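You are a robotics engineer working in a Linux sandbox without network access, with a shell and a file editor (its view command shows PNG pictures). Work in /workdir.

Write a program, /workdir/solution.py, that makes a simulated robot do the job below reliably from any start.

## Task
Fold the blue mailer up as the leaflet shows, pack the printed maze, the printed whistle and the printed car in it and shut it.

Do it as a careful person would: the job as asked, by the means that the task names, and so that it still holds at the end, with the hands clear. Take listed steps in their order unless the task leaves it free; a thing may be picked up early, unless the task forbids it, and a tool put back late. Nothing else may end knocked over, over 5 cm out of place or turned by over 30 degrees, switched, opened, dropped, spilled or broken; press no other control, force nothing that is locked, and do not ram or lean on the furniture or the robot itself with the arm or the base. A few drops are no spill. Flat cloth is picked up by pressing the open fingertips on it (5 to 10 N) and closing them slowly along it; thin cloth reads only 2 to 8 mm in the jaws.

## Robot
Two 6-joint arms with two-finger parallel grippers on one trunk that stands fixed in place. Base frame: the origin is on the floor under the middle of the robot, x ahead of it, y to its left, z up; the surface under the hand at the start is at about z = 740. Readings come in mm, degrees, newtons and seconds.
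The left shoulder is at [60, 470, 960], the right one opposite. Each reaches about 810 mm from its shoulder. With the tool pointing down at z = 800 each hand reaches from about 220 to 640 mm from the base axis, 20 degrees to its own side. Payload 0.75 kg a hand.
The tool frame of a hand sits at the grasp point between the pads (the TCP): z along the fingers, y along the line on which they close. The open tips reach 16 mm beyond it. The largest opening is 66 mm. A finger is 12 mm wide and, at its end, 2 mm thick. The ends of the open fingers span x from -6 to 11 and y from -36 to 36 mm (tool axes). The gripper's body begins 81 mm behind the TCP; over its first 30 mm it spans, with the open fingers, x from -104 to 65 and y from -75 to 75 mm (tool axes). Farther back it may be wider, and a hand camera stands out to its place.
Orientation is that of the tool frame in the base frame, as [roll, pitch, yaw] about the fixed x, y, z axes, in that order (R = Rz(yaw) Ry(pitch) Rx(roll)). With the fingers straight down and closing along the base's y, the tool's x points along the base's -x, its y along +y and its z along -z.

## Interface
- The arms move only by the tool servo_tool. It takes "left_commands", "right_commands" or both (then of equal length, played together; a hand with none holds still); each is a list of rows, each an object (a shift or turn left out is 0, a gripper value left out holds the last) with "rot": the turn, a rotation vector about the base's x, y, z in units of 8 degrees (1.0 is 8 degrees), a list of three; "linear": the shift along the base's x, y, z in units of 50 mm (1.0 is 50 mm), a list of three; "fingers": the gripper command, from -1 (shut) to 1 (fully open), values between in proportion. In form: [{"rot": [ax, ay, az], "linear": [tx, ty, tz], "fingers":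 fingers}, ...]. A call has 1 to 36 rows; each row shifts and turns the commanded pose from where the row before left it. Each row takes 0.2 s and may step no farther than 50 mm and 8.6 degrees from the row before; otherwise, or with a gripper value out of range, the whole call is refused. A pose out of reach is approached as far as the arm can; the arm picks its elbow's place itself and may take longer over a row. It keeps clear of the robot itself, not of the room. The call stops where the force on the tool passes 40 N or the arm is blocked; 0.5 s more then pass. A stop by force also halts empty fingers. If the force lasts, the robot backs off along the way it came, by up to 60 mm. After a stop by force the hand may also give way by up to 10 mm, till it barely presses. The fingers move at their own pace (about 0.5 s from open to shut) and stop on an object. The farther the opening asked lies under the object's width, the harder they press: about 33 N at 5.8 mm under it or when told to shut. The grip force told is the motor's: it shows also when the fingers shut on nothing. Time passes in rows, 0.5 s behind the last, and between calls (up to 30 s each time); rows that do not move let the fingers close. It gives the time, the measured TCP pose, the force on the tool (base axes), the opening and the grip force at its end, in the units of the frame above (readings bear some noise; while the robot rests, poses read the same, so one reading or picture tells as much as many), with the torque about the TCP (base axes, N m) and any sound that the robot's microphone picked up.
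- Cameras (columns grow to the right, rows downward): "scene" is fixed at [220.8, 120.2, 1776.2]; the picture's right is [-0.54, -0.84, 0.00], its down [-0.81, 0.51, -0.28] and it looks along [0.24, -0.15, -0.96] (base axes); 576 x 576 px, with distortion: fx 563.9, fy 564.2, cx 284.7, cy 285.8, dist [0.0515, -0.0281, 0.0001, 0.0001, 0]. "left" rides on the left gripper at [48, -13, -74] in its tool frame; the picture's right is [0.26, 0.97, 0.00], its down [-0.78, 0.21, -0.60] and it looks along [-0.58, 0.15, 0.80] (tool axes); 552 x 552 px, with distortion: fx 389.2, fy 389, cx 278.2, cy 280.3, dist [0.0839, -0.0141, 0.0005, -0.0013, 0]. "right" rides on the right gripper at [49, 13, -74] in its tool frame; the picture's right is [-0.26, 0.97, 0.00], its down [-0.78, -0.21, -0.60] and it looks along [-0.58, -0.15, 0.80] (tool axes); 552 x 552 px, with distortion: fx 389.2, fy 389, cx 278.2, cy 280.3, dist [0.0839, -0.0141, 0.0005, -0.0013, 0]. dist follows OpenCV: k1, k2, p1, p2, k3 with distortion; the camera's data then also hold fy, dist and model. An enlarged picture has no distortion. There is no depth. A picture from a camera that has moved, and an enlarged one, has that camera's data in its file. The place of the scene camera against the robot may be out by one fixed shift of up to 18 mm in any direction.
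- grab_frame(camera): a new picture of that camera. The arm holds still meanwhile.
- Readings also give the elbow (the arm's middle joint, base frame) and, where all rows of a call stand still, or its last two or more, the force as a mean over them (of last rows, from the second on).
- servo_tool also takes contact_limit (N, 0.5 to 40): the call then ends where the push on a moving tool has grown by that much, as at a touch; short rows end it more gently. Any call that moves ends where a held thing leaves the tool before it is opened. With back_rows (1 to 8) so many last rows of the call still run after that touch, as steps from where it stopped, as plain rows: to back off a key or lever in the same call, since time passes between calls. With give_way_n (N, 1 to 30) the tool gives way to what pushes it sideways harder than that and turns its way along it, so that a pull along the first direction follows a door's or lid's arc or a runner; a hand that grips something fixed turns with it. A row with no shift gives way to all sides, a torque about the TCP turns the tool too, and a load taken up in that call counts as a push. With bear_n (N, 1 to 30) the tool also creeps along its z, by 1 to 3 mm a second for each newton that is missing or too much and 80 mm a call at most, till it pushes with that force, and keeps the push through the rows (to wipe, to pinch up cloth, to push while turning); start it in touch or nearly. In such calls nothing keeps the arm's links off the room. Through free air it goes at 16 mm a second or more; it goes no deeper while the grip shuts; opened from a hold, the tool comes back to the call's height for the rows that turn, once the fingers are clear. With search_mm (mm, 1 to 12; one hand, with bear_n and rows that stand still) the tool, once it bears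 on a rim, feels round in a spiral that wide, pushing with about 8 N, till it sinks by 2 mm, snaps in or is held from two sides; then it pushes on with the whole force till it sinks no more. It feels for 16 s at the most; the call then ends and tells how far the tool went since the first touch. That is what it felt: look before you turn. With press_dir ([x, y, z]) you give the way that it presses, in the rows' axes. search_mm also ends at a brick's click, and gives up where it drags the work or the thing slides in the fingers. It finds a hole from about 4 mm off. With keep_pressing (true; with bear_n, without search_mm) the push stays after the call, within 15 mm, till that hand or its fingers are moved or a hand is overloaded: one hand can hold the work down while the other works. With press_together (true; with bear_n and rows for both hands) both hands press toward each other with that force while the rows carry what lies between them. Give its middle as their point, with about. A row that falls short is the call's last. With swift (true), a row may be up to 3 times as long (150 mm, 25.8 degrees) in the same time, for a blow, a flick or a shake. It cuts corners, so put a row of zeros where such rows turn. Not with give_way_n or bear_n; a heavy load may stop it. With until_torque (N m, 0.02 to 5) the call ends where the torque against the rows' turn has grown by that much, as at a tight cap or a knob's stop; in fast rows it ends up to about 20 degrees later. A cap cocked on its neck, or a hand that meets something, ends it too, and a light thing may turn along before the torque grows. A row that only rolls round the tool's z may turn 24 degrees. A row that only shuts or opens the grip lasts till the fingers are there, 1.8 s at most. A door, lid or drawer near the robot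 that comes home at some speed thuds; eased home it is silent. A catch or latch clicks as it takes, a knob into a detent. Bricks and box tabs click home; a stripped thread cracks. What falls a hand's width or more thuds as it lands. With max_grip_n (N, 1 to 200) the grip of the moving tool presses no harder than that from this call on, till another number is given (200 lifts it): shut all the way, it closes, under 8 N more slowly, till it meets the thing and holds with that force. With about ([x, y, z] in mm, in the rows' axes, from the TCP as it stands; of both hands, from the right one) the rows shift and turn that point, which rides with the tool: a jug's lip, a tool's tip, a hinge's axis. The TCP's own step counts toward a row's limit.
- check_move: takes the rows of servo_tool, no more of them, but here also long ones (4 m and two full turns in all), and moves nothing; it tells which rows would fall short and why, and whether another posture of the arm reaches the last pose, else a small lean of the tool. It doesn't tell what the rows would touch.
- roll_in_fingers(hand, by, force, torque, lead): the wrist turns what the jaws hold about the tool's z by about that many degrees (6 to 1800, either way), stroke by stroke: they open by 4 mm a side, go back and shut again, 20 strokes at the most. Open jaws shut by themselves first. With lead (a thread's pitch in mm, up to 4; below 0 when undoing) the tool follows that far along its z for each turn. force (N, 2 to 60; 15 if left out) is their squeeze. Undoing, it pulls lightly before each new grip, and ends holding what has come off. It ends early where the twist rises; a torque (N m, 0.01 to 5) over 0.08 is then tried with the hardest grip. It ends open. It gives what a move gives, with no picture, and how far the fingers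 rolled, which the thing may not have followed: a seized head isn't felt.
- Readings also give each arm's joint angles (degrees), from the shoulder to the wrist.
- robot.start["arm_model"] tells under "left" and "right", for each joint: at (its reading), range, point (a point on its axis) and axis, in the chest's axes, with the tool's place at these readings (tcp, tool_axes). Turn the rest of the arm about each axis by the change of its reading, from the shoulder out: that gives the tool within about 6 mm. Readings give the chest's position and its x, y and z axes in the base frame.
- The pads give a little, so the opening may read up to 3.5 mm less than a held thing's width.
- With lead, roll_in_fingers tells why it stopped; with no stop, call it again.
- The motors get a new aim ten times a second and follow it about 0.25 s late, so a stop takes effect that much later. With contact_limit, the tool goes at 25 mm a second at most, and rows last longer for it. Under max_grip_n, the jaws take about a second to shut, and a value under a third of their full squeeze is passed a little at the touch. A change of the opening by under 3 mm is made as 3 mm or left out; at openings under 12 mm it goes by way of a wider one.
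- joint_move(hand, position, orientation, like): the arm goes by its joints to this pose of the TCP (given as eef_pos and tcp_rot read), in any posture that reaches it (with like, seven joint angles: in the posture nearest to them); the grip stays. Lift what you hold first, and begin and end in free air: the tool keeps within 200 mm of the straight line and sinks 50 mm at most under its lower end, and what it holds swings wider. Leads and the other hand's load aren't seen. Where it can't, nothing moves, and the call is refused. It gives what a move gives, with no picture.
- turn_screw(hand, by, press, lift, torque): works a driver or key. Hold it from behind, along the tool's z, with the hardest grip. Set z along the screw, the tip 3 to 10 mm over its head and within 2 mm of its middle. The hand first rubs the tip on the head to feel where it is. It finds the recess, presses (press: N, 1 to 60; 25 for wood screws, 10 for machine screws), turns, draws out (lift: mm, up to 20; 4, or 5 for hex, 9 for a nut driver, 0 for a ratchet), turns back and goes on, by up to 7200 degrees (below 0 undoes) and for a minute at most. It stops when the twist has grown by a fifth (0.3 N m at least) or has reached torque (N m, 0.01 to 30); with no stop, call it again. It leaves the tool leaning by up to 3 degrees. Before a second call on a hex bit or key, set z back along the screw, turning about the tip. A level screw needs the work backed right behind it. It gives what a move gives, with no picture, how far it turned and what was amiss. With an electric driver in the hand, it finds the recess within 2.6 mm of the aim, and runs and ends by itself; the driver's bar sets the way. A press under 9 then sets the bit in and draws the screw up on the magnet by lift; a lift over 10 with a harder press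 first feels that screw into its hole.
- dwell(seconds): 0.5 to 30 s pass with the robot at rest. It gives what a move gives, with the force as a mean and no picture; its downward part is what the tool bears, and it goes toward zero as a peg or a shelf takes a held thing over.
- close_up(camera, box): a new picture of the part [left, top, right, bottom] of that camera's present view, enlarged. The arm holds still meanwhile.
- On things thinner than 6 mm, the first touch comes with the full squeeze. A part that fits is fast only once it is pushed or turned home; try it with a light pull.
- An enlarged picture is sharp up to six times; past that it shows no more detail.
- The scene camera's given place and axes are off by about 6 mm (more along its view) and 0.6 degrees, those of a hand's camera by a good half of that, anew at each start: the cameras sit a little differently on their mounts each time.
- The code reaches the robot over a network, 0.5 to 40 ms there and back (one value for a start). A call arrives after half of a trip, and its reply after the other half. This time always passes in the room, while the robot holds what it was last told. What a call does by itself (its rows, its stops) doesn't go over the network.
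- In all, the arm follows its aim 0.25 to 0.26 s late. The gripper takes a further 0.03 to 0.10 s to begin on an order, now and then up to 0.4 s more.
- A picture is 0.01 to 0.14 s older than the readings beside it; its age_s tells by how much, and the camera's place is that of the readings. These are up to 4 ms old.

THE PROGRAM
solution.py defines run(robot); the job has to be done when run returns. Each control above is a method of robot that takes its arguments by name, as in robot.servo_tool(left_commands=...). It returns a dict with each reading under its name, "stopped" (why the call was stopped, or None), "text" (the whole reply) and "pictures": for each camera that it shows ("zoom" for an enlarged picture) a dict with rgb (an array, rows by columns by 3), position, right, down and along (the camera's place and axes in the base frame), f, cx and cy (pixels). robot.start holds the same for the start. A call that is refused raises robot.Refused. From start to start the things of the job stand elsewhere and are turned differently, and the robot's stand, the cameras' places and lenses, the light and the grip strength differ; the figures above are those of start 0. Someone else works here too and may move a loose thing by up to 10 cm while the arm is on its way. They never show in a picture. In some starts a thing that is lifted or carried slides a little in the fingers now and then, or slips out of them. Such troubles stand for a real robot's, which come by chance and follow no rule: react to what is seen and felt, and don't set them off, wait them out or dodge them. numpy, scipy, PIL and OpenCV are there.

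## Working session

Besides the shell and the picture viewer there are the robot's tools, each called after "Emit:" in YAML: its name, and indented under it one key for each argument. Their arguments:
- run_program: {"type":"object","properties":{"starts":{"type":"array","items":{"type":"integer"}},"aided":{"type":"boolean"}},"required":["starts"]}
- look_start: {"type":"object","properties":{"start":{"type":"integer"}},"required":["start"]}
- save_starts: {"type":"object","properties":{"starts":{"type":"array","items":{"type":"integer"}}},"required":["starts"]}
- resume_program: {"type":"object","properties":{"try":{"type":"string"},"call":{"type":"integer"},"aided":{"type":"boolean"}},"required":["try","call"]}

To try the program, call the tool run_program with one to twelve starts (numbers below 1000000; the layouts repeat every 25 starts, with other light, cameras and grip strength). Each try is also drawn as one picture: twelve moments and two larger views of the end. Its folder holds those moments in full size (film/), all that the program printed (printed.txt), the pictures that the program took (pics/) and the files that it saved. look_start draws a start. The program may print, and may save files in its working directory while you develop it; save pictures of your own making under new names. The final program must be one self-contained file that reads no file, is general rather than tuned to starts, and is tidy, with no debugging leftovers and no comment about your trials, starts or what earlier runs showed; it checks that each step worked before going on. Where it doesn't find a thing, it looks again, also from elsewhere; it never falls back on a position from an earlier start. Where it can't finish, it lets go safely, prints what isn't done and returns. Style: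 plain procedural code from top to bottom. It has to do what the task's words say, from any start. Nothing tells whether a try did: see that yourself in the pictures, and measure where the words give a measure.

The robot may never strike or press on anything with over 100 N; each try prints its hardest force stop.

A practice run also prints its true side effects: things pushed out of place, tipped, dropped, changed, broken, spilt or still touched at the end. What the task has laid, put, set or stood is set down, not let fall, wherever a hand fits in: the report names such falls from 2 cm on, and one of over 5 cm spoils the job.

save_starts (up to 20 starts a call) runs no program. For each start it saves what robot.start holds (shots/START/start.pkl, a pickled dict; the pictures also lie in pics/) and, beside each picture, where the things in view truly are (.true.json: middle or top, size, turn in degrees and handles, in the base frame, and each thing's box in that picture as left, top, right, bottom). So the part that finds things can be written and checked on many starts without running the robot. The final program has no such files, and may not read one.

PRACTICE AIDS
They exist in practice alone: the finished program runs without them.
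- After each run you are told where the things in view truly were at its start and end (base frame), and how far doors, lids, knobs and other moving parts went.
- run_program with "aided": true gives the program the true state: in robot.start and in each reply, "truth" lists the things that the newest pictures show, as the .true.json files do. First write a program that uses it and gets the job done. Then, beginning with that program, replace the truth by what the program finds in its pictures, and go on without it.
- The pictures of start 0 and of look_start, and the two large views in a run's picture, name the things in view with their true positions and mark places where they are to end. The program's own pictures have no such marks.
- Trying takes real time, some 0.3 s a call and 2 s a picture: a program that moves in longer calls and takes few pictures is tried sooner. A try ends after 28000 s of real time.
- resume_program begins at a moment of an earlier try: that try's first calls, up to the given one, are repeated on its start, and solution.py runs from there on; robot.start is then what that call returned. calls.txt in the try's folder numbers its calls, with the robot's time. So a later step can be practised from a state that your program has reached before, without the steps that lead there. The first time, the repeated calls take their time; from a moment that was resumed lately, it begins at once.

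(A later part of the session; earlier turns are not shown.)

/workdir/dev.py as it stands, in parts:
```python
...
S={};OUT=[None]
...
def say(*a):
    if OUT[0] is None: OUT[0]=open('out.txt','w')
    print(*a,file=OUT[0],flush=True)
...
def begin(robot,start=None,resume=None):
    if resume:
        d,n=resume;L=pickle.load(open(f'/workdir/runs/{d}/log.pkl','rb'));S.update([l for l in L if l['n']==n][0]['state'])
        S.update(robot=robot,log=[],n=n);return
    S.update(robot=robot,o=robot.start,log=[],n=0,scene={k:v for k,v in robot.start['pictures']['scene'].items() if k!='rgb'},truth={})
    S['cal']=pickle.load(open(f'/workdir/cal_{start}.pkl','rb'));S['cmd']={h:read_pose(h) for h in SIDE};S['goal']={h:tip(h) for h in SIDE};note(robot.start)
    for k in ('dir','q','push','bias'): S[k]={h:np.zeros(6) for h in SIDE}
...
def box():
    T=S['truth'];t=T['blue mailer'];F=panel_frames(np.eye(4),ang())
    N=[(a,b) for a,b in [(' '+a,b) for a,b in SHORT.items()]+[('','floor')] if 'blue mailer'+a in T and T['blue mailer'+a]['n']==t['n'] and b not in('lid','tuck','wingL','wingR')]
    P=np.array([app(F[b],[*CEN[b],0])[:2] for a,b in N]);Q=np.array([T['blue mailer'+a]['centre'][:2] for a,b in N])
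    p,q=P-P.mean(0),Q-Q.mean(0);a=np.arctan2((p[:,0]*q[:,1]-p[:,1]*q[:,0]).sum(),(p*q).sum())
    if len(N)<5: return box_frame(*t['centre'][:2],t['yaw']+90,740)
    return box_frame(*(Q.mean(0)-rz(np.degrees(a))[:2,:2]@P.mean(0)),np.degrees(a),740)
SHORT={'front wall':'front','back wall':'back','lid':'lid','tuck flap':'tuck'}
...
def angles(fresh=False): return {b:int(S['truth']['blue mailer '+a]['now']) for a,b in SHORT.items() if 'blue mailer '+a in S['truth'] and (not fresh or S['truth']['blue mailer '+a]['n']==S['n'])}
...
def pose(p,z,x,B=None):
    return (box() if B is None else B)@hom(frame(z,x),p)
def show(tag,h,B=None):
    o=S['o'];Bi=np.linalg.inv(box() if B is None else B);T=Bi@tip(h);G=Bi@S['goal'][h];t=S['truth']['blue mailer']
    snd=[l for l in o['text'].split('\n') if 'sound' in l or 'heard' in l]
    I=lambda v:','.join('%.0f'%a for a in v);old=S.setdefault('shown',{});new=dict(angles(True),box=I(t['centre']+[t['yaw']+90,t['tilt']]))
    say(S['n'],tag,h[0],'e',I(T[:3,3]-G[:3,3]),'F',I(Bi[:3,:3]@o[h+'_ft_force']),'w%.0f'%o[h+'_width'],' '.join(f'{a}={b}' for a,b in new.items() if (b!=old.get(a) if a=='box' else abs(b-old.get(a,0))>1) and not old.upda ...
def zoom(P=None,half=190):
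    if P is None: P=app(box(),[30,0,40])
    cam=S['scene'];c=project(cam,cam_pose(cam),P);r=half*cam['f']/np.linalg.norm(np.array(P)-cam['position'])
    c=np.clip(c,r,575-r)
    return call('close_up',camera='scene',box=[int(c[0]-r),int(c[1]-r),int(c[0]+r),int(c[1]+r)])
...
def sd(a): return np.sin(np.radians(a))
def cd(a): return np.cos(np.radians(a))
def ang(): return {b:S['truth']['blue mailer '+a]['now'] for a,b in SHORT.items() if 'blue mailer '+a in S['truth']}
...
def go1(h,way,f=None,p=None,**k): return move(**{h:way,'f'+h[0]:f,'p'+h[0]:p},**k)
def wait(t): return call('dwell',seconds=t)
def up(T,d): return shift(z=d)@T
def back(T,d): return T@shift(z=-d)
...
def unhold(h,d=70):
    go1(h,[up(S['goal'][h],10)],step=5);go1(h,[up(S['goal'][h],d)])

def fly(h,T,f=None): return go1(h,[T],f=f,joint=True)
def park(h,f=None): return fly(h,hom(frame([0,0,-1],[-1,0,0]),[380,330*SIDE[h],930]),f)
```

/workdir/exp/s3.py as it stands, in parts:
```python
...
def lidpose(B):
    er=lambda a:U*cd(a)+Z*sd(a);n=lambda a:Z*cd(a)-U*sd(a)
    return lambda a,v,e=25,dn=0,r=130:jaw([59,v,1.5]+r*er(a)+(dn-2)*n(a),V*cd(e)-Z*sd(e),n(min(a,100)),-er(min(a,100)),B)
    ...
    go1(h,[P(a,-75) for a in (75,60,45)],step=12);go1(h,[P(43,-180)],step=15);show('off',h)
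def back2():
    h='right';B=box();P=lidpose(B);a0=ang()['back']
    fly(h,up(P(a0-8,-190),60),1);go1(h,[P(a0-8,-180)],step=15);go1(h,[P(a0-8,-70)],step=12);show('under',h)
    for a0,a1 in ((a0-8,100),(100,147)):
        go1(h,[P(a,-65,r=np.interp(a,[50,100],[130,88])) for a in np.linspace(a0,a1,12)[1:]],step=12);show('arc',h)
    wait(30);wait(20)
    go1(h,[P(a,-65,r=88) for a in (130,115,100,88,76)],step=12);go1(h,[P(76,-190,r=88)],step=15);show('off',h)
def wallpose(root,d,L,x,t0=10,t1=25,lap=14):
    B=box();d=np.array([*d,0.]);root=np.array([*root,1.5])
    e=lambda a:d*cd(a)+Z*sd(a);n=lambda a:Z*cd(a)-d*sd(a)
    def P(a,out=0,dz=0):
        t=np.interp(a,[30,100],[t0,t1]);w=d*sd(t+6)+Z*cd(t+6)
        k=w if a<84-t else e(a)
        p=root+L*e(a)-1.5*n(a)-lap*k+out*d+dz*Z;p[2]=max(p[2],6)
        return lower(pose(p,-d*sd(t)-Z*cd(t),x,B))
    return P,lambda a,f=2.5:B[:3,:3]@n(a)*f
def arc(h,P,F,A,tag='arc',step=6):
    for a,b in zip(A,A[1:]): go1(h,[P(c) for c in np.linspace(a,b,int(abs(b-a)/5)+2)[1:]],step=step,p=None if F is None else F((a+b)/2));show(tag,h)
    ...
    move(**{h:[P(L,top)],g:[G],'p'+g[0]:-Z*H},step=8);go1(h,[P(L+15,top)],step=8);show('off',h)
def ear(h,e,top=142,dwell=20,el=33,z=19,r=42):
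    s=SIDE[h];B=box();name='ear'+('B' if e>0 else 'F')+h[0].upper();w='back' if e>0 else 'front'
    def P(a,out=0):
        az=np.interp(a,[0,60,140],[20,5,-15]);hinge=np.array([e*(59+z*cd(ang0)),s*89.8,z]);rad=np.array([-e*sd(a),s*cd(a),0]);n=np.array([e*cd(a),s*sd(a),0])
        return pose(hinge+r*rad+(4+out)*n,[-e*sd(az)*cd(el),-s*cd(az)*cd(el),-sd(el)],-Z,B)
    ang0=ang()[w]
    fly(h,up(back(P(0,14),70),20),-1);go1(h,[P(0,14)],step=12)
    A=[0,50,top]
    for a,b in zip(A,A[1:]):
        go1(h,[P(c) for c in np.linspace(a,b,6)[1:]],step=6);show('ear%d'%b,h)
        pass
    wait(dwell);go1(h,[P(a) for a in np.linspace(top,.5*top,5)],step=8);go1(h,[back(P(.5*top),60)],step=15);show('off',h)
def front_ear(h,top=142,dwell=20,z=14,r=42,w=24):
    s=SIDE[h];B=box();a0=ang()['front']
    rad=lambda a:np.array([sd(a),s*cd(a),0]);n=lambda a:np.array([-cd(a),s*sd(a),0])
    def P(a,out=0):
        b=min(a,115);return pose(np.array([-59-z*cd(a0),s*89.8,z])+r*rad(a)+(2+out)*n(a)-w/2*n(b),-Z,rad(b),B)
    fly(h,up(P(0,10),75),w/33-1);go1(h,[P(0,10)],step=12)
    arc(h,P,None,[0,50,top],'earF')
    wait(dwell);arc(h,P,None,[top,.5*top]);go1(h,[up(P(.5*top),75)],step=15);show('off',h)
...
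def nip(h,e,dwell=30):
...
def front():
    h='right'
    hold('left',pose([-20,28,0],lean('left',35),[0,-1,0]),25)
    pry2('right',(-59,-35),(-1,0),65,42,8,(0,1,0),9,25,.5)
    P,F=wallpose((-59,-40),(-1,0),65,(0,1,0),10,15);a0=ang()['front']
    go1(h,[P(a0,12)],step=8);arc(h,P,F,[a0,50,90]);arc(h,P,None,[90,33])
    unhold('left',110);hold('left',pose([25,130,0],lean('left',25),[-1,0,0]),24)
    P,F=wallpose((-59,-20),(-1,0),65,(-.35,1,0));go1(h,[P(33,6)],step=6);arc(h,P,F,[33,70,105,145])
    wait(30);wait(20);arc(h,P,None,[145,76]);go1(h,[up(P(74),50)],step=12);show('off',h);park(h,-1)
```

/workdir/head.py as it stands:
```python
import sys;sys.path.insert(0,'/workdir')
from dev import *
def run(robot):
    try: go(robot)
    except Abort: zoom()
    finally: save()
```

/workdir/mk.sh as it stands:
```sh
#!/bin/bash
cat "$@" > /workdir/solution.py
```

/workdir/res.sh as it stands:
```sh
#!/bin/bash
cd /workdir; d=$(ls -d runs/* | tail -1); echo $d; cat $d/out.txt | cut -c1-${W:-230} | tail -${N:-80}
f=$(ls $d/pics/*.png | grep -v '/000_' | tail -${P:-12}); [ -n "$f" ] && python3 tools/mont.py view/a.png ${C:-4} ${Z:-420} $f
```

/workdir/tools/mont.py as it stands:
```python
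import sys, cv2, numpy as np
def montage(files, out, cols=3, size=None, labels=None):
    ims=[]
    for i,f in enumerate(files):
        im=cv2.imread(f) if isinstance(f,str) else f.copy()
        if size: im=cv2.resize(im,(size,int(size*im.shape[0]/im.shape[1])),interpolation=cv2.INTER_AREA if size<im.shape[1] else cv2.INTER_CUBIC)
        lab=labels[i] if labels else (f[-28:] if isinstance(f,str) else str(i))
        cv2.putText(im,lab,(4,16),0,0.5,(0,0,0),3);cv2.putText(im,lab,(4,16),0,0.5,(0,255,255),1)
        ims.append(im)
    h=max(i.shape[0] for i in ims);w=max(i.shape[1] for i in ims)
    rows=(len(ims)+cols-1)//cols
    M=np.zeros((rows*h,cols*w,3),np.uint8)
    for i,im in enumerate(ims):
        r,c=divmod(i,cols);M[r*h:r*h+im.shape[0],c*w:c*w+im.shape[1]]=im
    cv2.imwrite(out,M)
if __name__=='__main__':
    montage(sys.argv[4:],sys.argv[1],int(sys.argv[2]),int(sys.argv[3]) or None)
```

View /workdir/start0/pics/000_scene.png

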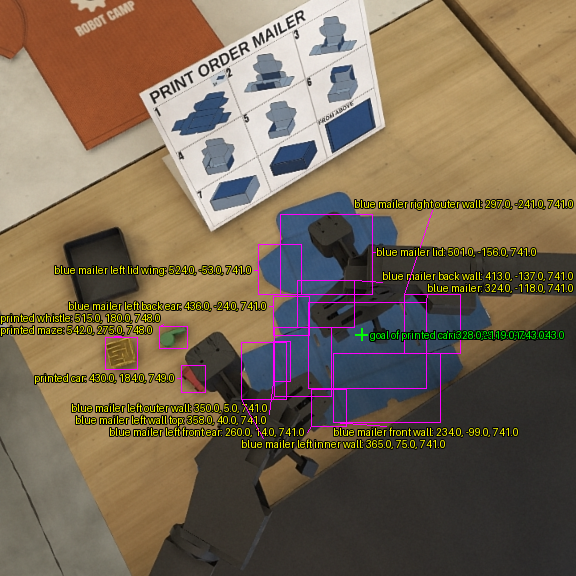

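```bash
cd /workdir; ls runs/036_start3 runs/036_start3/pics; cat runs/036_start3/out.txt | cut -c1-200; cat runs/037_start3/out.txt | cut -c1-200; ls view; nproc; free -g
```

```text
runs/036_start3:
calls.txt
film
film.png
log.pkl
out.txt
pics
printed.txt
solution.py

runs/036_start3/pics:
254_zoom.json
254_zoom.png
262_zoom.json
262_zoom.png
269_zoom.json
269_zoom.png
203 up r e 0,-2,-2 F -6,-5,0 w66 outerR=84 innerR=16 earFR=88 earBR=87 box=391,-84,742,4,0
204 curl r e 0,-3,-1 F -8,-7,1 w66 outerR=93 topR=20 innerR=28 earFR=110 earBR=101 box=391,-84,744,4,1
205 curl r e 1,0,3 F -7,-7,3 w66 topR=55 innerR=34 earBR=104 box=391,-84,741,4,0
207 pinch105 r e 2,1,4 F -7,-7,6 w56 topR=49 innerR=56 earFR=103 earBR=102
208 pinch120 r e 1,1,3 F 1,2,6 w50 outerR=90 topR=43 innerR=80 earFR=92 earBR=95
209 pinch135 r e 1,3,6 F 1,1,11 w43 topR=37 innerR=95 earBR=93
210 pinch150 r e 2,4,11 F -1,-0,22 w36 topR=32 innerR=107 earFR=89 earBR=89
211 pinch162 r e 2,7,12 F -10,-6,16 w31 innerR=113
212 pinch172 r e 2,11,14 F 7,11,6 w31 topR=34
215 shut r e 2,11,16 F -11,-4,18 w29 topR=37
217 open r e 2,11,11 F -1,4,9 w34 back=77 topR=40 innerR=110
55 under r e -1,-0,2 F -10,-3,3 w66 lid=0 box=393,-96,742,2,0
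56 arc r e 2,-0,1 F 4,-0,4 w66 back=98 lid=2 box=393,-96,741,2,0
  close 57 r.rail/wingR=-0
57 arc r e 9,-0,9 F 10,2,7 w66 back=139 lid=7 earBL=-4 earBR=-4 box=390,-96,741,1,0
61 off r e -2,2,1 F 1,-0,-5 w66 earBL=-11 earBR=-11 wingR=15 box=388,-96,742,0,0
75 in N=8 H=25 c=0.5 t=9 r e -2,2,1 F -15,-3,6 w66 back=77 lid=0 box=388,-94,741,1,0
76 up r e -2,2,-2 F -12,1,-7 w66 front=7
77 up r e -2,1,-1 F -13,1,-8 w66 front=18 box=388,-93,741,1,0
78 up r e -3,1,-2 F -12,1,-5 w66 front=26
79 up r e 6,-5,-1 F -1,-1,-6 w66 front=6
82 off r e -1,0,1 F 6,7,-5 w66 
84 arc r e -11,2,-2 F -13,-3,-2 w66 front=32 box=391,-91,741,3,0
85 arc r e -3,2,3 F -10,-5,2 w66 front=81 box=392,-91,741,3,0
86 arc r e -2,0,-0 F 2,3,2 w66 front=38
94 arc r e 1,1,2 F -1,2,-5 w66 front=70 outerL=2 box=390,-89,745,3,2
95 arc r e -2,1,0 F -10,-8,3 w66 front=104 box=391,-89,744,3,1
96 arc r e -4,1,3 F -15,-11,10 w66 front=138 outerL=0 earFL=-4 earFR=-3 box=392,-89,741,4,0
99 arc r e -4,-1,-1 F 5,4,-5 w66 front=84 earFL=0 earFR=0 box=395,-88,742,5,0
100 off r e -3,1,0 F -0,0,-7 w66 
104 earF r e -2,0,-0 F -8,-7,3 w24 front=87 earFR=46 box=395,-87,741,5,0
105 earF r e -2,-0,1 F -8,-8,2 w24 front=85 earFR=98 box=395,-87,742,5,0
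107 arc r e -3,1,-1 F 8,7,-4 w24 front=83 earFR=56 box=395,-87,741,5,0
108 off r e -2,1,-0 F -2,-1,-6 w24 
112 nip r e -1,-1,0 F -6,-7,2 w40 earFR=95
113 nip r e -2,-0,1 F -7,-9,2 w40 earFR=130 box=395,-87,742,5,0
114 nip r e -2,0,1 F -5,-7,2 w34 earFR=140
115 nip r e -3,-1,-1 F 6,4,-1 w28 earFR=148 box=395,-87,741,5,0
120 off r e -2,3,2 F -1,-0,-7 w40 earFR=87
124 ear50 r e -1,-1,1 F 10,-0,-8 w0 earBR=48 box=395,-87,742,5,0
125 ear100 r e -2,-1,-1 F 8,-0,-7 w0 back=85 earBR=96
  close 127 r.housing/wingR=5
128 off r e -3,1,-0 F 7,0,-7 w0 earBR=55
131 nip r e -1,-1,-0 F -7,-3,5 w40 earBR=90
  close 132 r.housing/wingR=0
132 nip r e 11,-19,0 F -8,-17,7 w41 back=69 earBR=110 box=397,-86,743,6,1
133 nip r e 15,-23,1 F -7,-21,8 w34 earBL=-9 earBR=112 box=399,-85,744,7,2
134 nip r e 15,-24,1 F -7,-22,8 w29 box=400,-85,744,7,2
  close 138 r.housing/wingR=4
139 off r e -4,1,1 F 8,0,-7 w40 earBR=69 box=395,-84,742,5,0
a.png
b.png
rect_raw.png
2
               total        used        free      shared  buff/cache   available
Mem:               3           0           3           0           0           3
Swap:              0           0           0
```

```bash
cd /workdir; cat > exp/e18.py <<'E'
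def A(tag,*n): a=ang();say(S['n'],tag,'t=%.0f'%S['o']['clock'],*['%s=%.1f'%(k,a[k]) for k in n])
def go(robot):
    begin(robot,resume=('037_start3',96));h='right';N=('front','earFR','earFL')
    P,F=wallpose((-59,-20),(-1,0),65,(-.35,1,0))
    A('start',*N)
    for t,top,f in ((5,145,2.5),(20,145,2.5),(60,145,2.5),(120,145,2.5),(30,150,10),(60,150,10),(60,155,15)):
        go1(h,[P(a) for a in np.linspace(70,top,12)] if t!=5 else [P(top)],p=F(top,f),step=8)
        for i in range(int(np.ceil(t/30))): wait(min(t,30))
        A('held %d'%t,*N);show('',h)
        go1(h,[P(a) for a in np.linspace(top,60,12)],step=8);A('  rel',*N);wait(20);A('  +20',*N)
    zoom()
E
./mk.sh head.py exp/s3.py exp/e18.py
```

```text
(no output)
```

Emit:
resume_program:
  try: "037_start3"
  call: 96
  aided: true

```text
start 3: the program ran to its end; ended at 792 s after 35 calls; force stops 0; side effects: order box left side is still touched; picture: runs/038_start3/film.png
truly, at the start (base frame, mm): blue mailer middle [325.0, -43.0, 741.0], turned -85.0 degrees; printed maze middle [397.0, 268.0, 748.0], turned -177.0 degrees; blue mailer inside top [329.0, -43.0, 743.0], turned -85.0 degrees; printed whistle middle [603.0, 107.0, 748.0], turned -79.0 degrees; printed car middle [510.0, 215.0, 749.0], turned -163.0 degrees; blue mailer back wall middle [417.0, -36.0, 741.0], turned to -0.0 degrees (shut 90.0, open 0.0); blue mailer right outer wall middle [336.0, -169.0, 741.0], turned to -0.0 degrees (shut 90.0, open 0.0); blue mailer front wall middle [234.0, -51.0, 741.0], turned to 0.0 degrees (shut 90.0, open 0.0); blue mailer right back ear middle [425.0, -152.0, 741.0], turned to 0.0 degrees (shut 90.0, open 0.0); blue mailer left outer wall middle [315.0, 82.0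, 741.0], turned to -0.0 degrees (shut 90.0, open 0.0); blue mailer right wall top middle [339.0, -205.0, 741.0], turned to 0.0 degrees (shut 90.0, open 0.0); blue mailer left back ear middle [406.0, 80.0, 741.0], turned to 0.0 degrees (shut 90.0, open 0.0); blue mailer right front ear middle [245.0, -167.0, 741.0], turned to -0.0 degrees (shut 90.0, open 0.0); blue mailer lid middle [506.0, -29.0, 741.0], turned to -0.0 degrees (shut 90.0, open 0.0); blue mailer left front ear middle [226.0, 65.0, 741.0], turned to -0.0 degrees (shut 90.0, open 0.0); blue mailer right lid wing middle [515.0, -134.0, 741.0], turned to 0.0 degrees (shut 90.0, open 0.0)
truly, at the end (base frame, mm): blue mailer middle [408.0, -84.0, 742.0], turned -81.0 degrees; printed maze middle [397.0, 268.0, 748.0], turned -177.0 degrees; blue mailer inside top [412.0, -84.0, 743.0], turned -81.0 degrees; printed whistle middle [603.0, 107.0, 748.0], turned -79.0 degrees; printed car middle [510.0, 215.0, 749.0], turned -163.0 degrees; blue mailer left outer wall middle [387.0, 40.0, 741.0], turned to 0.0 degrees (shut 90.0, open 0.0); blue mailer front wall middle [351.0, -94.0, 774.0], turned to 92.4 degrees (shut 90.0, open 0.0); blue mailer left wall top middle [382.0, 76.0, 741.0], turned to 0.9 degrees (shut 90.0, open 0.0); blue mailer left back ear middle [459.0, 42.0, 771.0], turned to -11.1 degrees (shut 90.0, open 0.0); blue mailer left inner wall middle [376.0, 110.0, 742.0], turned to -0.0 degrees (shut 90.0, open 0.0); blue mailer left front ear middle [320.0, 16.0, 773.0], turned to -28.0 degrees (shut 90.0, open 0.0); blue mailer right front ear middle [357.0, -207.0, 773.0], turned to -28.0 degrees (shut 90.0, open 0.0); blue mailer left lid wing middle [475.0, 35.0, 862.0], turned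 to 0.1 degrees (shut 90.0, open 0.0); blue mailer back wall middle [473.0, -73.0, 773.0], turned to 77.2 degrees (shut 90.0, open 0.0); blue mailer right outer wall middle [428.0, -209.0, 742.0], turned to 0.2 degrees (shut 90.0, open 0.0); blue mailer lid middle [492.0, -70.0, 861.0], turned to 0.4 degrees (shut 90.0, open 0.0)
truly, parts that move: blue mailer back wall turns from 90 (shut) to 0 (open) degrees: -0 at the start, -0 to 139.5 on the way, 77.2 at the end; blue mailer right outer wall turns from 90 (shut) to 0 (open) degrees: -0 at the start, -0 to 0.3 on the way, 0.2 at the end; blue mailer front wall turns from 90 (shut) to 0 (open) degrees: 0 at the start, 0 to 154.6 on the way, 92.4 at the end; blue mailer right back ear turns from 90 (shut) to 0 (open) degrees: 0 at the start, -25.3 to 0.1 on the way, -11.6 at the end; blue mailer left outer wall turns from 90 (shut) to 0 (open) degrees: -0 at the start, -0.1 to 2.1 on the way, 0 at the end; blue mailer right wall top turns from 90 (shut) to 0 (open) degrees: 0 at the start, 0 to 0.8 on the way, 0.5 at the end; blue mailer left back ear turns from 90 (shut) to 0 (open) degrees: 0 at the start, -25.3 to 0.1 on the way, -11.1 at the end; blue mailer right front ear turns from 90 (shut) to 0 (open) degrees: -0 at the start, -52.5 to -0 on the way, -28 at the end
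```

```bash
cd /workdir; ./res.sh
```

```text
runs/038_start3
96 start t=244 front=138.7 earFR=-3.2 earFL=-4.3
98 held 5 t=250 front=142.5 earFR=-12.9 earFL=-12.9
98  r e -3,0,1 F -10,-8,8 w66 front=142 outerL=0 earFL=-12 earFR=-12 box=393,-89,741,4,0
99   rel t=254 front=83.1 earFR=-0.8 earFL=-0.8
100   +20 t=274 front=83.0 earFR=-0.8 earFL=-0.8
102 held 20 t=298 front=142.5 earFR=-12.8 earFL=-12.8
102  r e -1,1,1 F -5,-4,7 w66 box=394,-88,741,5,0
103   rel t=301 front=84.9 earFR=-0.7 earFL=-0.7
104   +20 t=322 front=84.8 earFR=-0.7 earFL=-0.7
107 held 60 t=386 front=142.4 earFR=-12.7 earFL=-12.7
107  r e 1,1,0 F -4,-3,7 w66 box=396,-87,741,5,0
108   rel t=389 front=84.9 earFR=-0.6 earFL=-0.6
109   +20 t=410 front=84.9 earFR=-0.6 earFL=-0.6
114 held 120 t=535 front=141.0 earFR=-9.8 earFL=-9.8
114  r e 2,1,1 F -2,-2,6 w66 earFL=-9 earFR=-9 box=398,-86,741,6,0
115   rel t=538 front=84.9 earFR=-0.6 earFL=-0.6
116   +20 t=558 front=84.9 earFR=-0.6 earFL=-0.6
118 held 30 t=592 front=147.1 earFR=-25.3 earFL=-25.3
118  r e 1,-5,-3 F -8,-3,11 w66 front=147 earFL=-25 earFR=-25 box=402,-85,741,7,0
119   rel t=595 front=87.8 earFR=-11.1 earFL=-11.1
120   +20 t=616 front=87.7 earFR=-11.1 earFL=-11.1
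123 held 60 t=680 front=146.9 earFR=-24.9 earFL=-24.9
123  r e 3,-5,-3 F -5,-3,10 w66 box=404,-85,741,8,0
124   rel t=683 front=87.8 earFR=-11.0 earFL=-11.0
125   +20 t=704 front=87.7 earFR=-11.0 earFL=-11.0
128 held 60 t=768 front=154.6 earFR=-52.5 earFL=-52.5
128  r e 2,-9,-7 F -8,-2,13 w66 front=154 earFL=-52 earFR=-52 box=408,-84,741,9,0
129   rel t=771 front=92.5 earFR=-28.1 earFL=-28.1
130   +20 t=792 front=92.4 earFR=-28.0 earFL=-28.0
```

```bash
cd /workdir; cat > tools/angs.py <<'E'
import sys,pickle,glob
sys.path.insert(0,'/workdir')
from dev import SHORT
d=glob.glob('/workdir/runs/%s_*'%sys.argv[1])[0];a,b=int(sys.argv[2]),int(sys.argv[3]);names=sys.argv[4:]
inv={v:k for k,v in SHORT.items()}
for l in pickle.load(open(d+'/log.pkl','rb')):
    if a<=l['n']<=b:
        T=l['state']['truth'];print(l['n'],l['name'][:5],'t=%.0f'%l['read']['clock'],*['%s=%.1f%s'%(k,T['blue mailer '+inv[k]]['now'],'' if T['blue mailer '+inv[k]]['n']==l['n'] else '?') for k in names])
E
python3 tools/angs.py 037 55 64 back lid earBL earBR outerL outerR wingR; python3 tools/angs.py 027 55 64 back lid earBL earBR; python3 -c "
import pickle
L=pickle.load(open('runs/037_start3/log.pkl','rb'));print(L[5]['state']['truth']['blue mailer back wall'])"
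```

```text
55 servo t=117 back=40.8 lid=-0.5 earBL=0.1 earBR=0.1 outerL=-0.0 outerR=0.0? wingR=18.4
56 servo t=122 back=98.3 lid=2.0 earBL=0.1 earBR=0.1 outerL=0.0 outerR=0.0 wingR=18.4
57 servo t=125 back=139.5 lid=7.2 earBL=-4.4 earBR=-4.4 outerL=0.0 outerR=-0.0 wingR=17.3
58 dwell t=156 back=139.5? lid=1.5 earBL=-23.3 earBR=-23.3 outerL=-0.0 outerR=0.0 wingR=10.5
59 dwell t=176 back=139.5? lid=1.1 earBL=-25.3 earBR=-25.3 outerL=-0.0 outerR=0.0 wingR=9.4
60 servo t=179 back=77.2 lid=1.0 earBL=-11.6 earBR=-11.6 outerL=0.4 outerR=0.0 wingR=15.6
61 servo t=182 back=77.2? lid=1.0? earBL=-11.6 earBR=-11.6 outerL=-0.0 outerR=-0.0 wingR=15.7
62 servo t=183 back=77.2? lid=1.0? earBL=-11.6 earBR=-11.6 outerL=0.0 outerR=0.0 wingR=15.7
63 servo t=184 back=77.2? lid=1.0? earBL=-11.6 earBR=-11.6 outerL=0.0 outerR=0.0 wingR=15.7
64 servo t=185 back=77.2? lid=1.0? earBL=-11.6 earBR=-11.6 outerL=0.0 outerR=0.0? wingR=15.7
55 servo t=117 back=40.8 lid=-0.5 earBL=0.1 earBR=0.1
56 servo t=122 back=98.2 lid=3.5 earBL=0.1 earBR=0.1
57 servo t=125 back=98.2? lid=12.4 earBL=-2.1 earBR=0.1?
58 close t=125 back=98.2? lid=12.4 earBL=-2.1 earBR=0.1?
59 dwell t=155 back=98.2? lid=11.1 earBL=-9.6 earBR=0.1?
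60 dwell t=176 back=98.2? lid=11.1 earBL=-10.4 earBR=0.1?
61 servo t=179 back=82.4 lid=1.4 earBL=-1.1 earBR=-1.1
62 servo t=182 back=82.4? lid=1.4? earBL=-1.1 earBR=-1.1
63 servo t=182 back=82.4? lid=1.4? earBL=-1.1 earBR=-1.1
64 servo t=184 back=82.4? lid=1.4? earBL=-1.1 earBR=-1.1
{'name': 'blue mailer back wall', 'centre': [424.0, -95.0, 763.0], 'moves': 'turns', 'axis': [0.01, -1.0, 0.0], 'pivot': [449.0, -95.0, 741.0], 'now': 139.5, 'shut_open': [90.0, 0.0], 'n': 57}
```

```bash
cd /workdir
python3 - <<'E'
s=open('/workdir/exp/s3.py').read()
a=s.index('def back2');b=s.index('def wallpose')
s=s[:a]+'''def back2(top=149):
    h='right';B=box();P=lidpose(B);a0=ang()['back']
    fly(h,up(P(a0-8,-190),60),1);go1(h,[P(a0-8,-180)],step=15);go1(h,[P(a0-8,-72)],step=12);show('under',h)
    for a0,a1 in ((a0-8,100),(100,top)):
        go1(h,[P(a,-72,r=np.interp(a,[50,100],[130,88])) for a in np.linspace(a0,a1,12)[1:]],step=12);show('arc',h)
    wait(25);show('held',h)
    go1(h,[P(a,-74,r=88) for a in (130,115,100,88,82)],step=12);go1(h,[P(82,-190,r=88)],step=15);show('off',h)
'''+s[b:]
a=s.index('def ear(');b=s.index('def front_ear')
s=s[:a]+'''def ear(h,e,top=152,dwell=20,el=36,Zs=(28,13,8),r=42):
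    s=SIDE[h];B=box();name='ear'+('B' if e>0 else 'F')+h[0].upper();a0=ang()[name]-5
    def P(a,z,out=0):
        az=np.interp(a,[0,60,140],[20,5,-15]);hinge=np.array([e*59,s*89.8,z]);rad=np.array([-e*sd(a),s*cd(a),0]);n=np.array([e*cd(a),s*sd(a),0])
        return pose(hinge+r*rad+(4+out)*n,[-e*sd(az)*cd(el),-s*cd(az)*cd(el),-sd(el)],-Z,B)
    zz=lambda a:np.interp(a,[60,top],Zs[:2])
    fly(h,up(back(P(a0,Zs[0],14),70),20),-1);go1(h,[P(a0,Zs[0],14)],step=12)
    A=[a0,50,100,top]
    for a,b in zip(A,A[1:]):
        go1(h,[P(c,zz(c)) for c in np.linspace(a,b,6)[1:]],step=6);show('ear%d'%b,h)
    wait(dwell);show('held',h);go1(h,[P(a,z) for a,z in zip(np.linspace(top,.55*top,5),np.linspace(*Zs[1:],5))],step=8);go1(h,[back(P(.55*top,Zs[2]),60)],step=15);show('off',h)
'''+s[b:]
s=s.replace("fly(h,up(P(0,10),75),w/33-1);go1(h,[P(0,10)],step=12)\n    arc(h,P,None,[0,50,top],'earF')","e0=ang()['earF'+h[0].upper()];fly(h,up(P(e0,10),75),w/33-1);go1(h,[P(e0,10)],step=12)\n    arc(h,P,None,[e0,50,top],'earF')")
s=s.replace("arc(h,P,F,[33,70,105,145])\n    wait(30);wait(20);arc(h,P,None,[145,76])","arc(h,P,F,[33,70,105,145]);go1(h,[P(151)],p=F(151,10))\n    wait(25);show('held',h);arc(h,P,None,[150,76])")
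s=s.replace("65,42,8,(0,1,0),9,25,.5)","65,42,10,(0,1,0),9,25,.5)")
open('/workdir/exp/s4.py','w').write(s)
E
cat > exp/e19.py <<'E'
def go(robot):
    begin(robot,resume=('026_start3',52));h='right'
    back2();unhold('left');go1(h,[up(S['goal'][h],60)]);park(h);front()
    front_ear(h,100,2);nip(h,-1,20);park(h,-1);ear(h,1);park(h);show('end',h);zoom()
E
./mk.sh head.py exp/s4.py exp/e19.py
```

```text
(no output)
```

Emit:
resume_program:
  try: "026_start3"
  call: 52
  aided: true

```text
start 3: the program ran to its end; ended at 364 s after 78 calls; force stops 0; side effects: order box left side is still touched; picture: runs/039_start3/film.png
truly, at the start (base frame, mm): blue mailer middle [325.0, -43.0, 741.0], turned -85.0 degrees; printed maze middle [397.0, 268.0, 748.0], turned -177.0 degrees; blue mailer inside top [329.0, -43.0, 743.0], turned -85.0 degrees; printed whistle middle [603.0, 107.0, 748.0], turned -79.0 degrees; printed car middle [510.0, 215.0, 749.0], turned -163.0 degrees; blue mailer back wall middle [417.0, -36.0, 741.0], turned to -0.0 degrees (shut 90.0, open 0.0); blue mailer right outer wall middle [336.0, -169.0, 741.0], turned to -0.0 degrees (shut 90.0, open 0.0); blue mailer front wall middle [234.0, -51.0, 741.0], turned to 0.0 degrees (shut 90.0, open 0.0); blue mailer right back ear middle [425.0, -152.0, 741.0], turned to 0.0 degrees (shut 90.0, open 0.0); blue mailer left outer wall middle [315.0, 82.0, 741.0], turned to -0.0 degrees (shut 90.0, open 0.0); blue mailer right wall top middle [339.0, -205.0, 741.0], turned to 0.0 degrees (shut 90.0, open 0.0); blue mailer left back ear middle [406.0, 80.0, 741.0], turned to 0.0 degrees (shut 90.0, open 0.0); blue mailer right front ear middle [245.0, -167.0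, 741.0], turned to -0.0 degrees (shut 90.0, open 0.0); blue mailer lid middle [506.0, -29.0, 741.0], turned to -0.0 degrees (shut 90.0, open 0.0); blue mailer left front ear middle [226.0, 65.0, 741.0], turned to -0.0 degrees (shut 90.0, open 0.0); blue mailer right lid wing middle [515.0, -134.0, 741.0], turned to 0.0 degrees (shut 90.0, open 0.0)
truly, at the end (base frame, mm): blue mailer middle [397.0, -103.0, 741.0], turned -89.0 degrees; printed maze middle [397.0, 268.0, 748.0], turned -177.0 degrees; blue mailer inside top [401.0, -103.0, 743.0], turned -89.0 degrees; printed whistle middle [603.0, 107.0, 748.0], turned -79.0 degrees; printed car middle [510.0, 215.0, 749.0], turned -163.0 degrees; blue mailer left outer wall middle [395.0, 23.0, 741.0], turned to -0.1 degrees (shut 90.0, open 0.0); blue mailer left wall top middle [395.0, 59.0, 741.0], turned to 0.7 degrees (shut 90.0, open 0.0); blue mailer left back ear middle [467.0, 14.0, 770.0], turned to -9.2 degrees (shut 90.0, open 0.0); blue mailer left inner wall middle [394.0, 94.0, 742.0], turned to 0.1 degrees (shut 90.0, open 0.0); blue mailer left lid wing middle [458.0, 4.0, 860.0], turned to 2.2 degrees (shut 90.0, open 0.0); blue mailer left front ear middle [305.0, 12.0, 743.0], turned to 0.2 degrees (shut 90.0, open 0.0); blue mailer back wall middle [465.0, -102.0, 773.0], turned to 73.8 degrees (shut 90.0, open 0.0); blue mailer right lid wing middle [455.0, -208.0, 859.0], turned to 15.4 degrees (shut 90.0, open 0.0); blue mailer lid middle [461.0, -102.0, 860.0], turned to 29.6 degrees (shut 90.0, open 0.0); blue mailer front wall middle [306.0, -104.0, 742.0], turned to 1.7 degrees (shut 90.0, open 0.0); blue mailer right inner wall middle [399.0, -300.0, 742.0], turned to -0.0 degrees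 (shut 90.0, open 0.0)
truly, parts that move: blue mailer back wall turns from 90 (shut) to 0 (open) degrees: -0 at the start, -0 to 139.9 on the way, 73.8 at the end; blue mailer right outer wall turns from 90 (shut) to 0 (open) degrees: -0 at the start, -0 to 0.7 on the way, -0 at the end; blue mailer front wall turns from 90 (shut) to 0 (open) degrees: 0 at the start, 0 to 16.4 on the way, 1.7 at the end; blue mailer right back ear turns from 90 (shut) to 0 (open) degrees: 0 at the start, -26.4 to 145.3 on the way, 86.8 at the end; blue mailer left outer wall turns from 90 (shut) to 0 (open) degrees: -0 at the start, -0.1 to 0.2 on the way, -0.1 at the end; blue mailer right wall top turns from 90 (shut) to 0 (open) degrees: 0 at the start, 0 to 0.8 on the way, 0.4 at the end; blue mailer left back ear turns from 90 (shut) to 0 (open) degrees: 0 at the start, -26.4 to 0.1 on the way, -9.2 at the end; blue mailer right front ear turns from 90 (shut) to 0 (open) degrees: -0 at the start, -0 to 0.3 on the way, 0.2 at the end
```

```bash
cd /workdir; ./res.sh
```

```text
runs/039_start3
55 under r e -0,-0,2 F -10,-3,3 w66 lid=0 box=393,-96,742,2,0
56 arc r e 2,-0,1 F 4,0,4 w66 back=98 lid=2 box=393,-96,741,2,0
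  close 57 r.rail/wingR=5
57 arc r e 9,0,10 F 9,1,10 w66 back=139 lid=7 earBL=-4 earBR=-4 wingR=16 box=389,-96,741,1,0
58 held r e 2,-0,4 F 3,0,8 w66 lid=1 earBL=-26 earBR=-26 wingR=8 box=388,-96,741,0,0
60 off r e -2,2,-0 F -3,0,-3 w66 earBL=-12 earBR=-12 wingR=14 box=388,-96,742,0,0
  close 65 l.rail/wingL=-1 l.rail/lid=3
  close 66 l.rail/wingL=-1
  close 67 l.rail/wingL=1
  close 68 l.rail/wingL=2
  close 73 l.rail/wingL=2
  close 74 l.rail/wingL=2
74 in N=10 H=25 c=0.5 t=9 r e 1,1,1 F -20,-9,7 w66 back=72 lid=33 earBL=-9 wingL=2 box=388,-111,741,4,0
75 up r e 2,-0,-4 F -12,-1,-8 w66 front=6 box=390,-110,741,5,0
76 up r e 1,-1,-3 F -11,1,-8 w66 front=16 box=390,-109,741,5,0
77 up r e 12,-5,1 F -2,-0,-7 w66 front=1
78 up r e 8,-5,-1 F -1,-1,-5 w66 
  close 80 l.rail/lid=5 l.rail/wingL=1
81 off r e -2,0,1 F 7,6,-5 w66 
83 arc r e 2,1,3 F -1,-0,-6 w66 
84 arc r e 2,-1,3 F -6,-5,2 w66 earBR=-9
85 arc r e -2,-0,-1 F 2,1,4 w66 
  close 86 l.rail/lid=2 l.rail/wingL=-1
  close 87 l.rail/lid=-1 l.rail/wingL=-1 l.rail/tuck=-1
  close 88 l.rail/tuck=-1
93 arc r e 3,0,4 F 1,1,-5 w66 lid=29 box=397,-104,741,0,0
94 arc r e 3,0,1 F -5,-7,4 w66 
95 arc r e 2,-2,1 F -6,-7,3 w66 
97 held r e 5,-7,-9 F -0,-2,1 w66 box=397,-104,741,1,0
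98 arc r e -3,-1,-1 F 5,6,-4 w66 
99 off r e -3,2,-0 F -1,-2,-6 w66 
103 earF r e -2,-0,-0 F -7,-6,2 w24 
104 earF r e -2,-0,-0 F -7,-7,2 w24 
106 arc r e -2,1,-1 F 7,7,-5 w24 
107 off r e -1,0,-0 F -1,0,-5 w24 
  close 108 r.housing/tuck=-1
111 nip r e -1,-2,-1 F -6,-7,2 w40 
112 nip r e -2,-2,1 F -6,-7,2 w40 
113 nip r e -1,-2,1 F -6,-8,1 w34 
114 nip r e -1,-2,1 F 3,2,-1 w28 
119 off r e -1,-1,1 F 0,-2,-6 w40 back=70 box=397,-103,741,1,0
123 ear50 r e -0,-4,-1 F 9,-0,-8 w0 earBR=50
124 ear100 r e -2,-3,-1 F 6,-0,-7 w0 earBR=93 box=397,-103,742,1,0
  close 125 r.rail/wingR=5 r.housing/lid=5 r.housing/tuck=5
125 ear152 r e -2,-3,-0 F -7,-3,6 w0 back=74 earBR=142 box=397,-103,741,1,0
126 held r e -1,-1,-1 F -2,-1,4 w0 earBR=145
  close 127 r.rail/wingR=4 r.housing/lid=-0 r.housing/tuck=-0 r.housing/wingR=-1 r.body/wingR=5 r.cube/innerR=5
128 off r e -3,-1,-0 F 6,2,-7 w0 earBR=86
129 end r e -1,-2,0 F 1,-0,-6 w0 
```

```bash
cd /workdir; python3 tools/angs.py 039 58 76 back lid earBL earBR wingL wingR; python3 - <<'E'
import pickle
for l in pickle.load(open('runs/039_start3/log.pkl','rb')):
    if 58<=l['n']<=68:
        T=l['state']['truth'];print(l['n'],[(k[12:],T[k]['centre']) for k in T if T[k]['n']==l['n'] and ('lid' in k or 'back' in k or 'tuck' in k)])
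E
```

```text
58 dwell t=150 back=139.9? lid=1.5 earBL=-26.4 earBR=-26.4 wingL=0.2? wingR=8.8
59 servo t=153 back=87.3 lid=1.5 earBL=-12.1 earBR=-12.1 wingL=0.2? wingR=14.0
60 servo t=156 back=87.3? lid=1.5? earBL=-12.1 earBR=-12.1 wingL=0.2? wingR=14.0
61 servo t=156 back=87.3? lid=1.5? earBL=-12.1 earBR=-12.1 wingL=0.2? wingR=14.0
62 servo t=158 back=87.3? lid=1.5? earBL=-12.1 earBR=-12.1 wingL=0.1 wingR=14.0
63 servo t=159 back=87.3? lid=1.5? earBL=-12.1 earBR=-12.1 wingL=0.1 wingR=14.0
64 servo t=164 back=87.3? lid=1.5 earBL=-12.1 earBR=-12.1? wingL=0.1 wingR=14.0
65 servo t=168 back=81.6 lid=4.3 earBL=-12.1 earBR=-12.1? wingL=14.1 wingR=14.0
66 servo t=169 back=72.5 lid=33.0 earBL=-9.0 earBR=-12.1? wingL=2.9 wingR=14.0
67 servo t=170 back=72.5 lid=33.0 earBL=-9.0 earBR=-12.1? wingL=2.9 wingR=14.0
68 servo t=171 back=72.5 lid=33.0 earBL=-9.0 earBR=-12.1? wingL=2.9 wingR=14.0
69 servo t=175 back=72.5 lid=33.0 earBL=-9.0 earBR=-12.1? wingL=2.9 wingR=14.0?
70 servo t=176 back=72.5 lid=33.0 earBL=-9.0 earBR=-12.1? wingL=2.9 wingR=14.0?
71 servo t=177 back=72.5 lid=33.0 earBL=-9.0 earBR=-12.1? wingL=2.9 wingR=14.0?
72 servo t=179 back=72.5 lid=33.0 earBL=-9.0 earBR=-12.1? wingL=2.9 wingR=14.0?
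73 servo t=179 back=72.5 lid=33.0 earBL=-9.0 earBR=-12.1? wingL=2.9 wingR=14.0?
74 servo t=180 back=72.6 lid=33.0 earBL=-9.0 earBR=-12.1? wingL=2.9 wingR=14.0?
75 servo t=181 back=72.7 lid=33.0 earBL=-9.0 earBR=-12.1? wingL=2.9 wingR=14.0?
76 servo t=183 back=72.7 lid=33.0 earBL=-9.0 earBR=-12.1? wingL=2.9 wingR=14.0?
58 [('right back ear', [427.0, -209.0, 768.0]), ('left back ear', [426.0, 18.0, 768.0]), ('lid', [343.0, -96.0, 807.0]), ('right lid wing', [341.0, -202.0, 804.0])]
59 [('back wall', [448.0, -96.0, 774.0]), ('right back ear', [454.0, -211.0, 772.0]), ('left back ear', [453.0, 20.0, 772.0]), ('lid', [451.0, -96.0, 864.0]), ('right lid wing', [445.0, -201.0, 865.0])]
60 [('right back ear', [454.0, -211.0, 772.0]), ('left back ear', [453.0, 20.0, 772.0]), ('right lid wing', [445.0, -201.0, 865.0])]
61 [('right back ear', [454.0, -211.0, 772.0]), ('left back ear', [453.0, 21.0, 772.0]), ('right lid wing', [445.0, -201.0, 865.0])]
62 [('right back ear', [454.0, -211.0, 772.0]), ('left back ear', [453.0, 21.0, 772.0]), ('right lid wing', [445.0, -201.0, 865.0]), ('left lid wing', [450.0, 11.0, 864.0])]
63 [('right back ear', [454.0, -211.0, 772.0]), ('left back ear', [453.0, 21.0, 772.0]), ('right lid wing', [445.0, -201.0, 865.0]), ('left lid wing', [450.0, 11.0, 864.0])]
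64 [('left back ear', [453.0, 21.0, 772.0]), ('lid', [451.0, -95.0, 864.0]), ('right lid wing', [445.0, -201.0, 865.0]), ('left lid wing', [450.0, 11.0, 864.0])]
65 [('back wall', [451.0, -109.0, 774.0]), ('left back ear', [452.0, 7.0, 771.0]), ('lid', [460.0, -109.0, 863.0]), ('right lid wing', [458.0, -214.0, 864.0]), ('left lid wing', [450.0, -4.0, 864.0]), ('tuck flap', [466.0, -109.0, 949.0])]
66 [('back wall', [456.0, -111.0, 773.0]), ('left back ear', [454.0, 5.0, 770.0]), ('lid', [450.0, -111.0, 859.0]), ('right lid wing', [449.0, -216.0, 858.0]), ('left lid wing', [444.0, -5.0, 859.0])]
67 [('back wall', [456.0, -111.0, 773.0]), ('left back ear', [454.0, 5.0, 770.0]), ('lid', [450.0, -111.0, 859.0]), ('right lid wing', [449.0, -216.0, 858.0]), ('left lid wing', [444.0, -5.0, 859.0])]
68 [('back wall', [456.0, -110.0, 773.0]), ('left back ear', [454.0, 6.0, 770.0]), ('lid', [450.0, -110.0, 859.0]), ('right lid wing', [448.0, -216.0, 858.0]), ('left lid wing', [444.0, -4.0, 859.0])]
```

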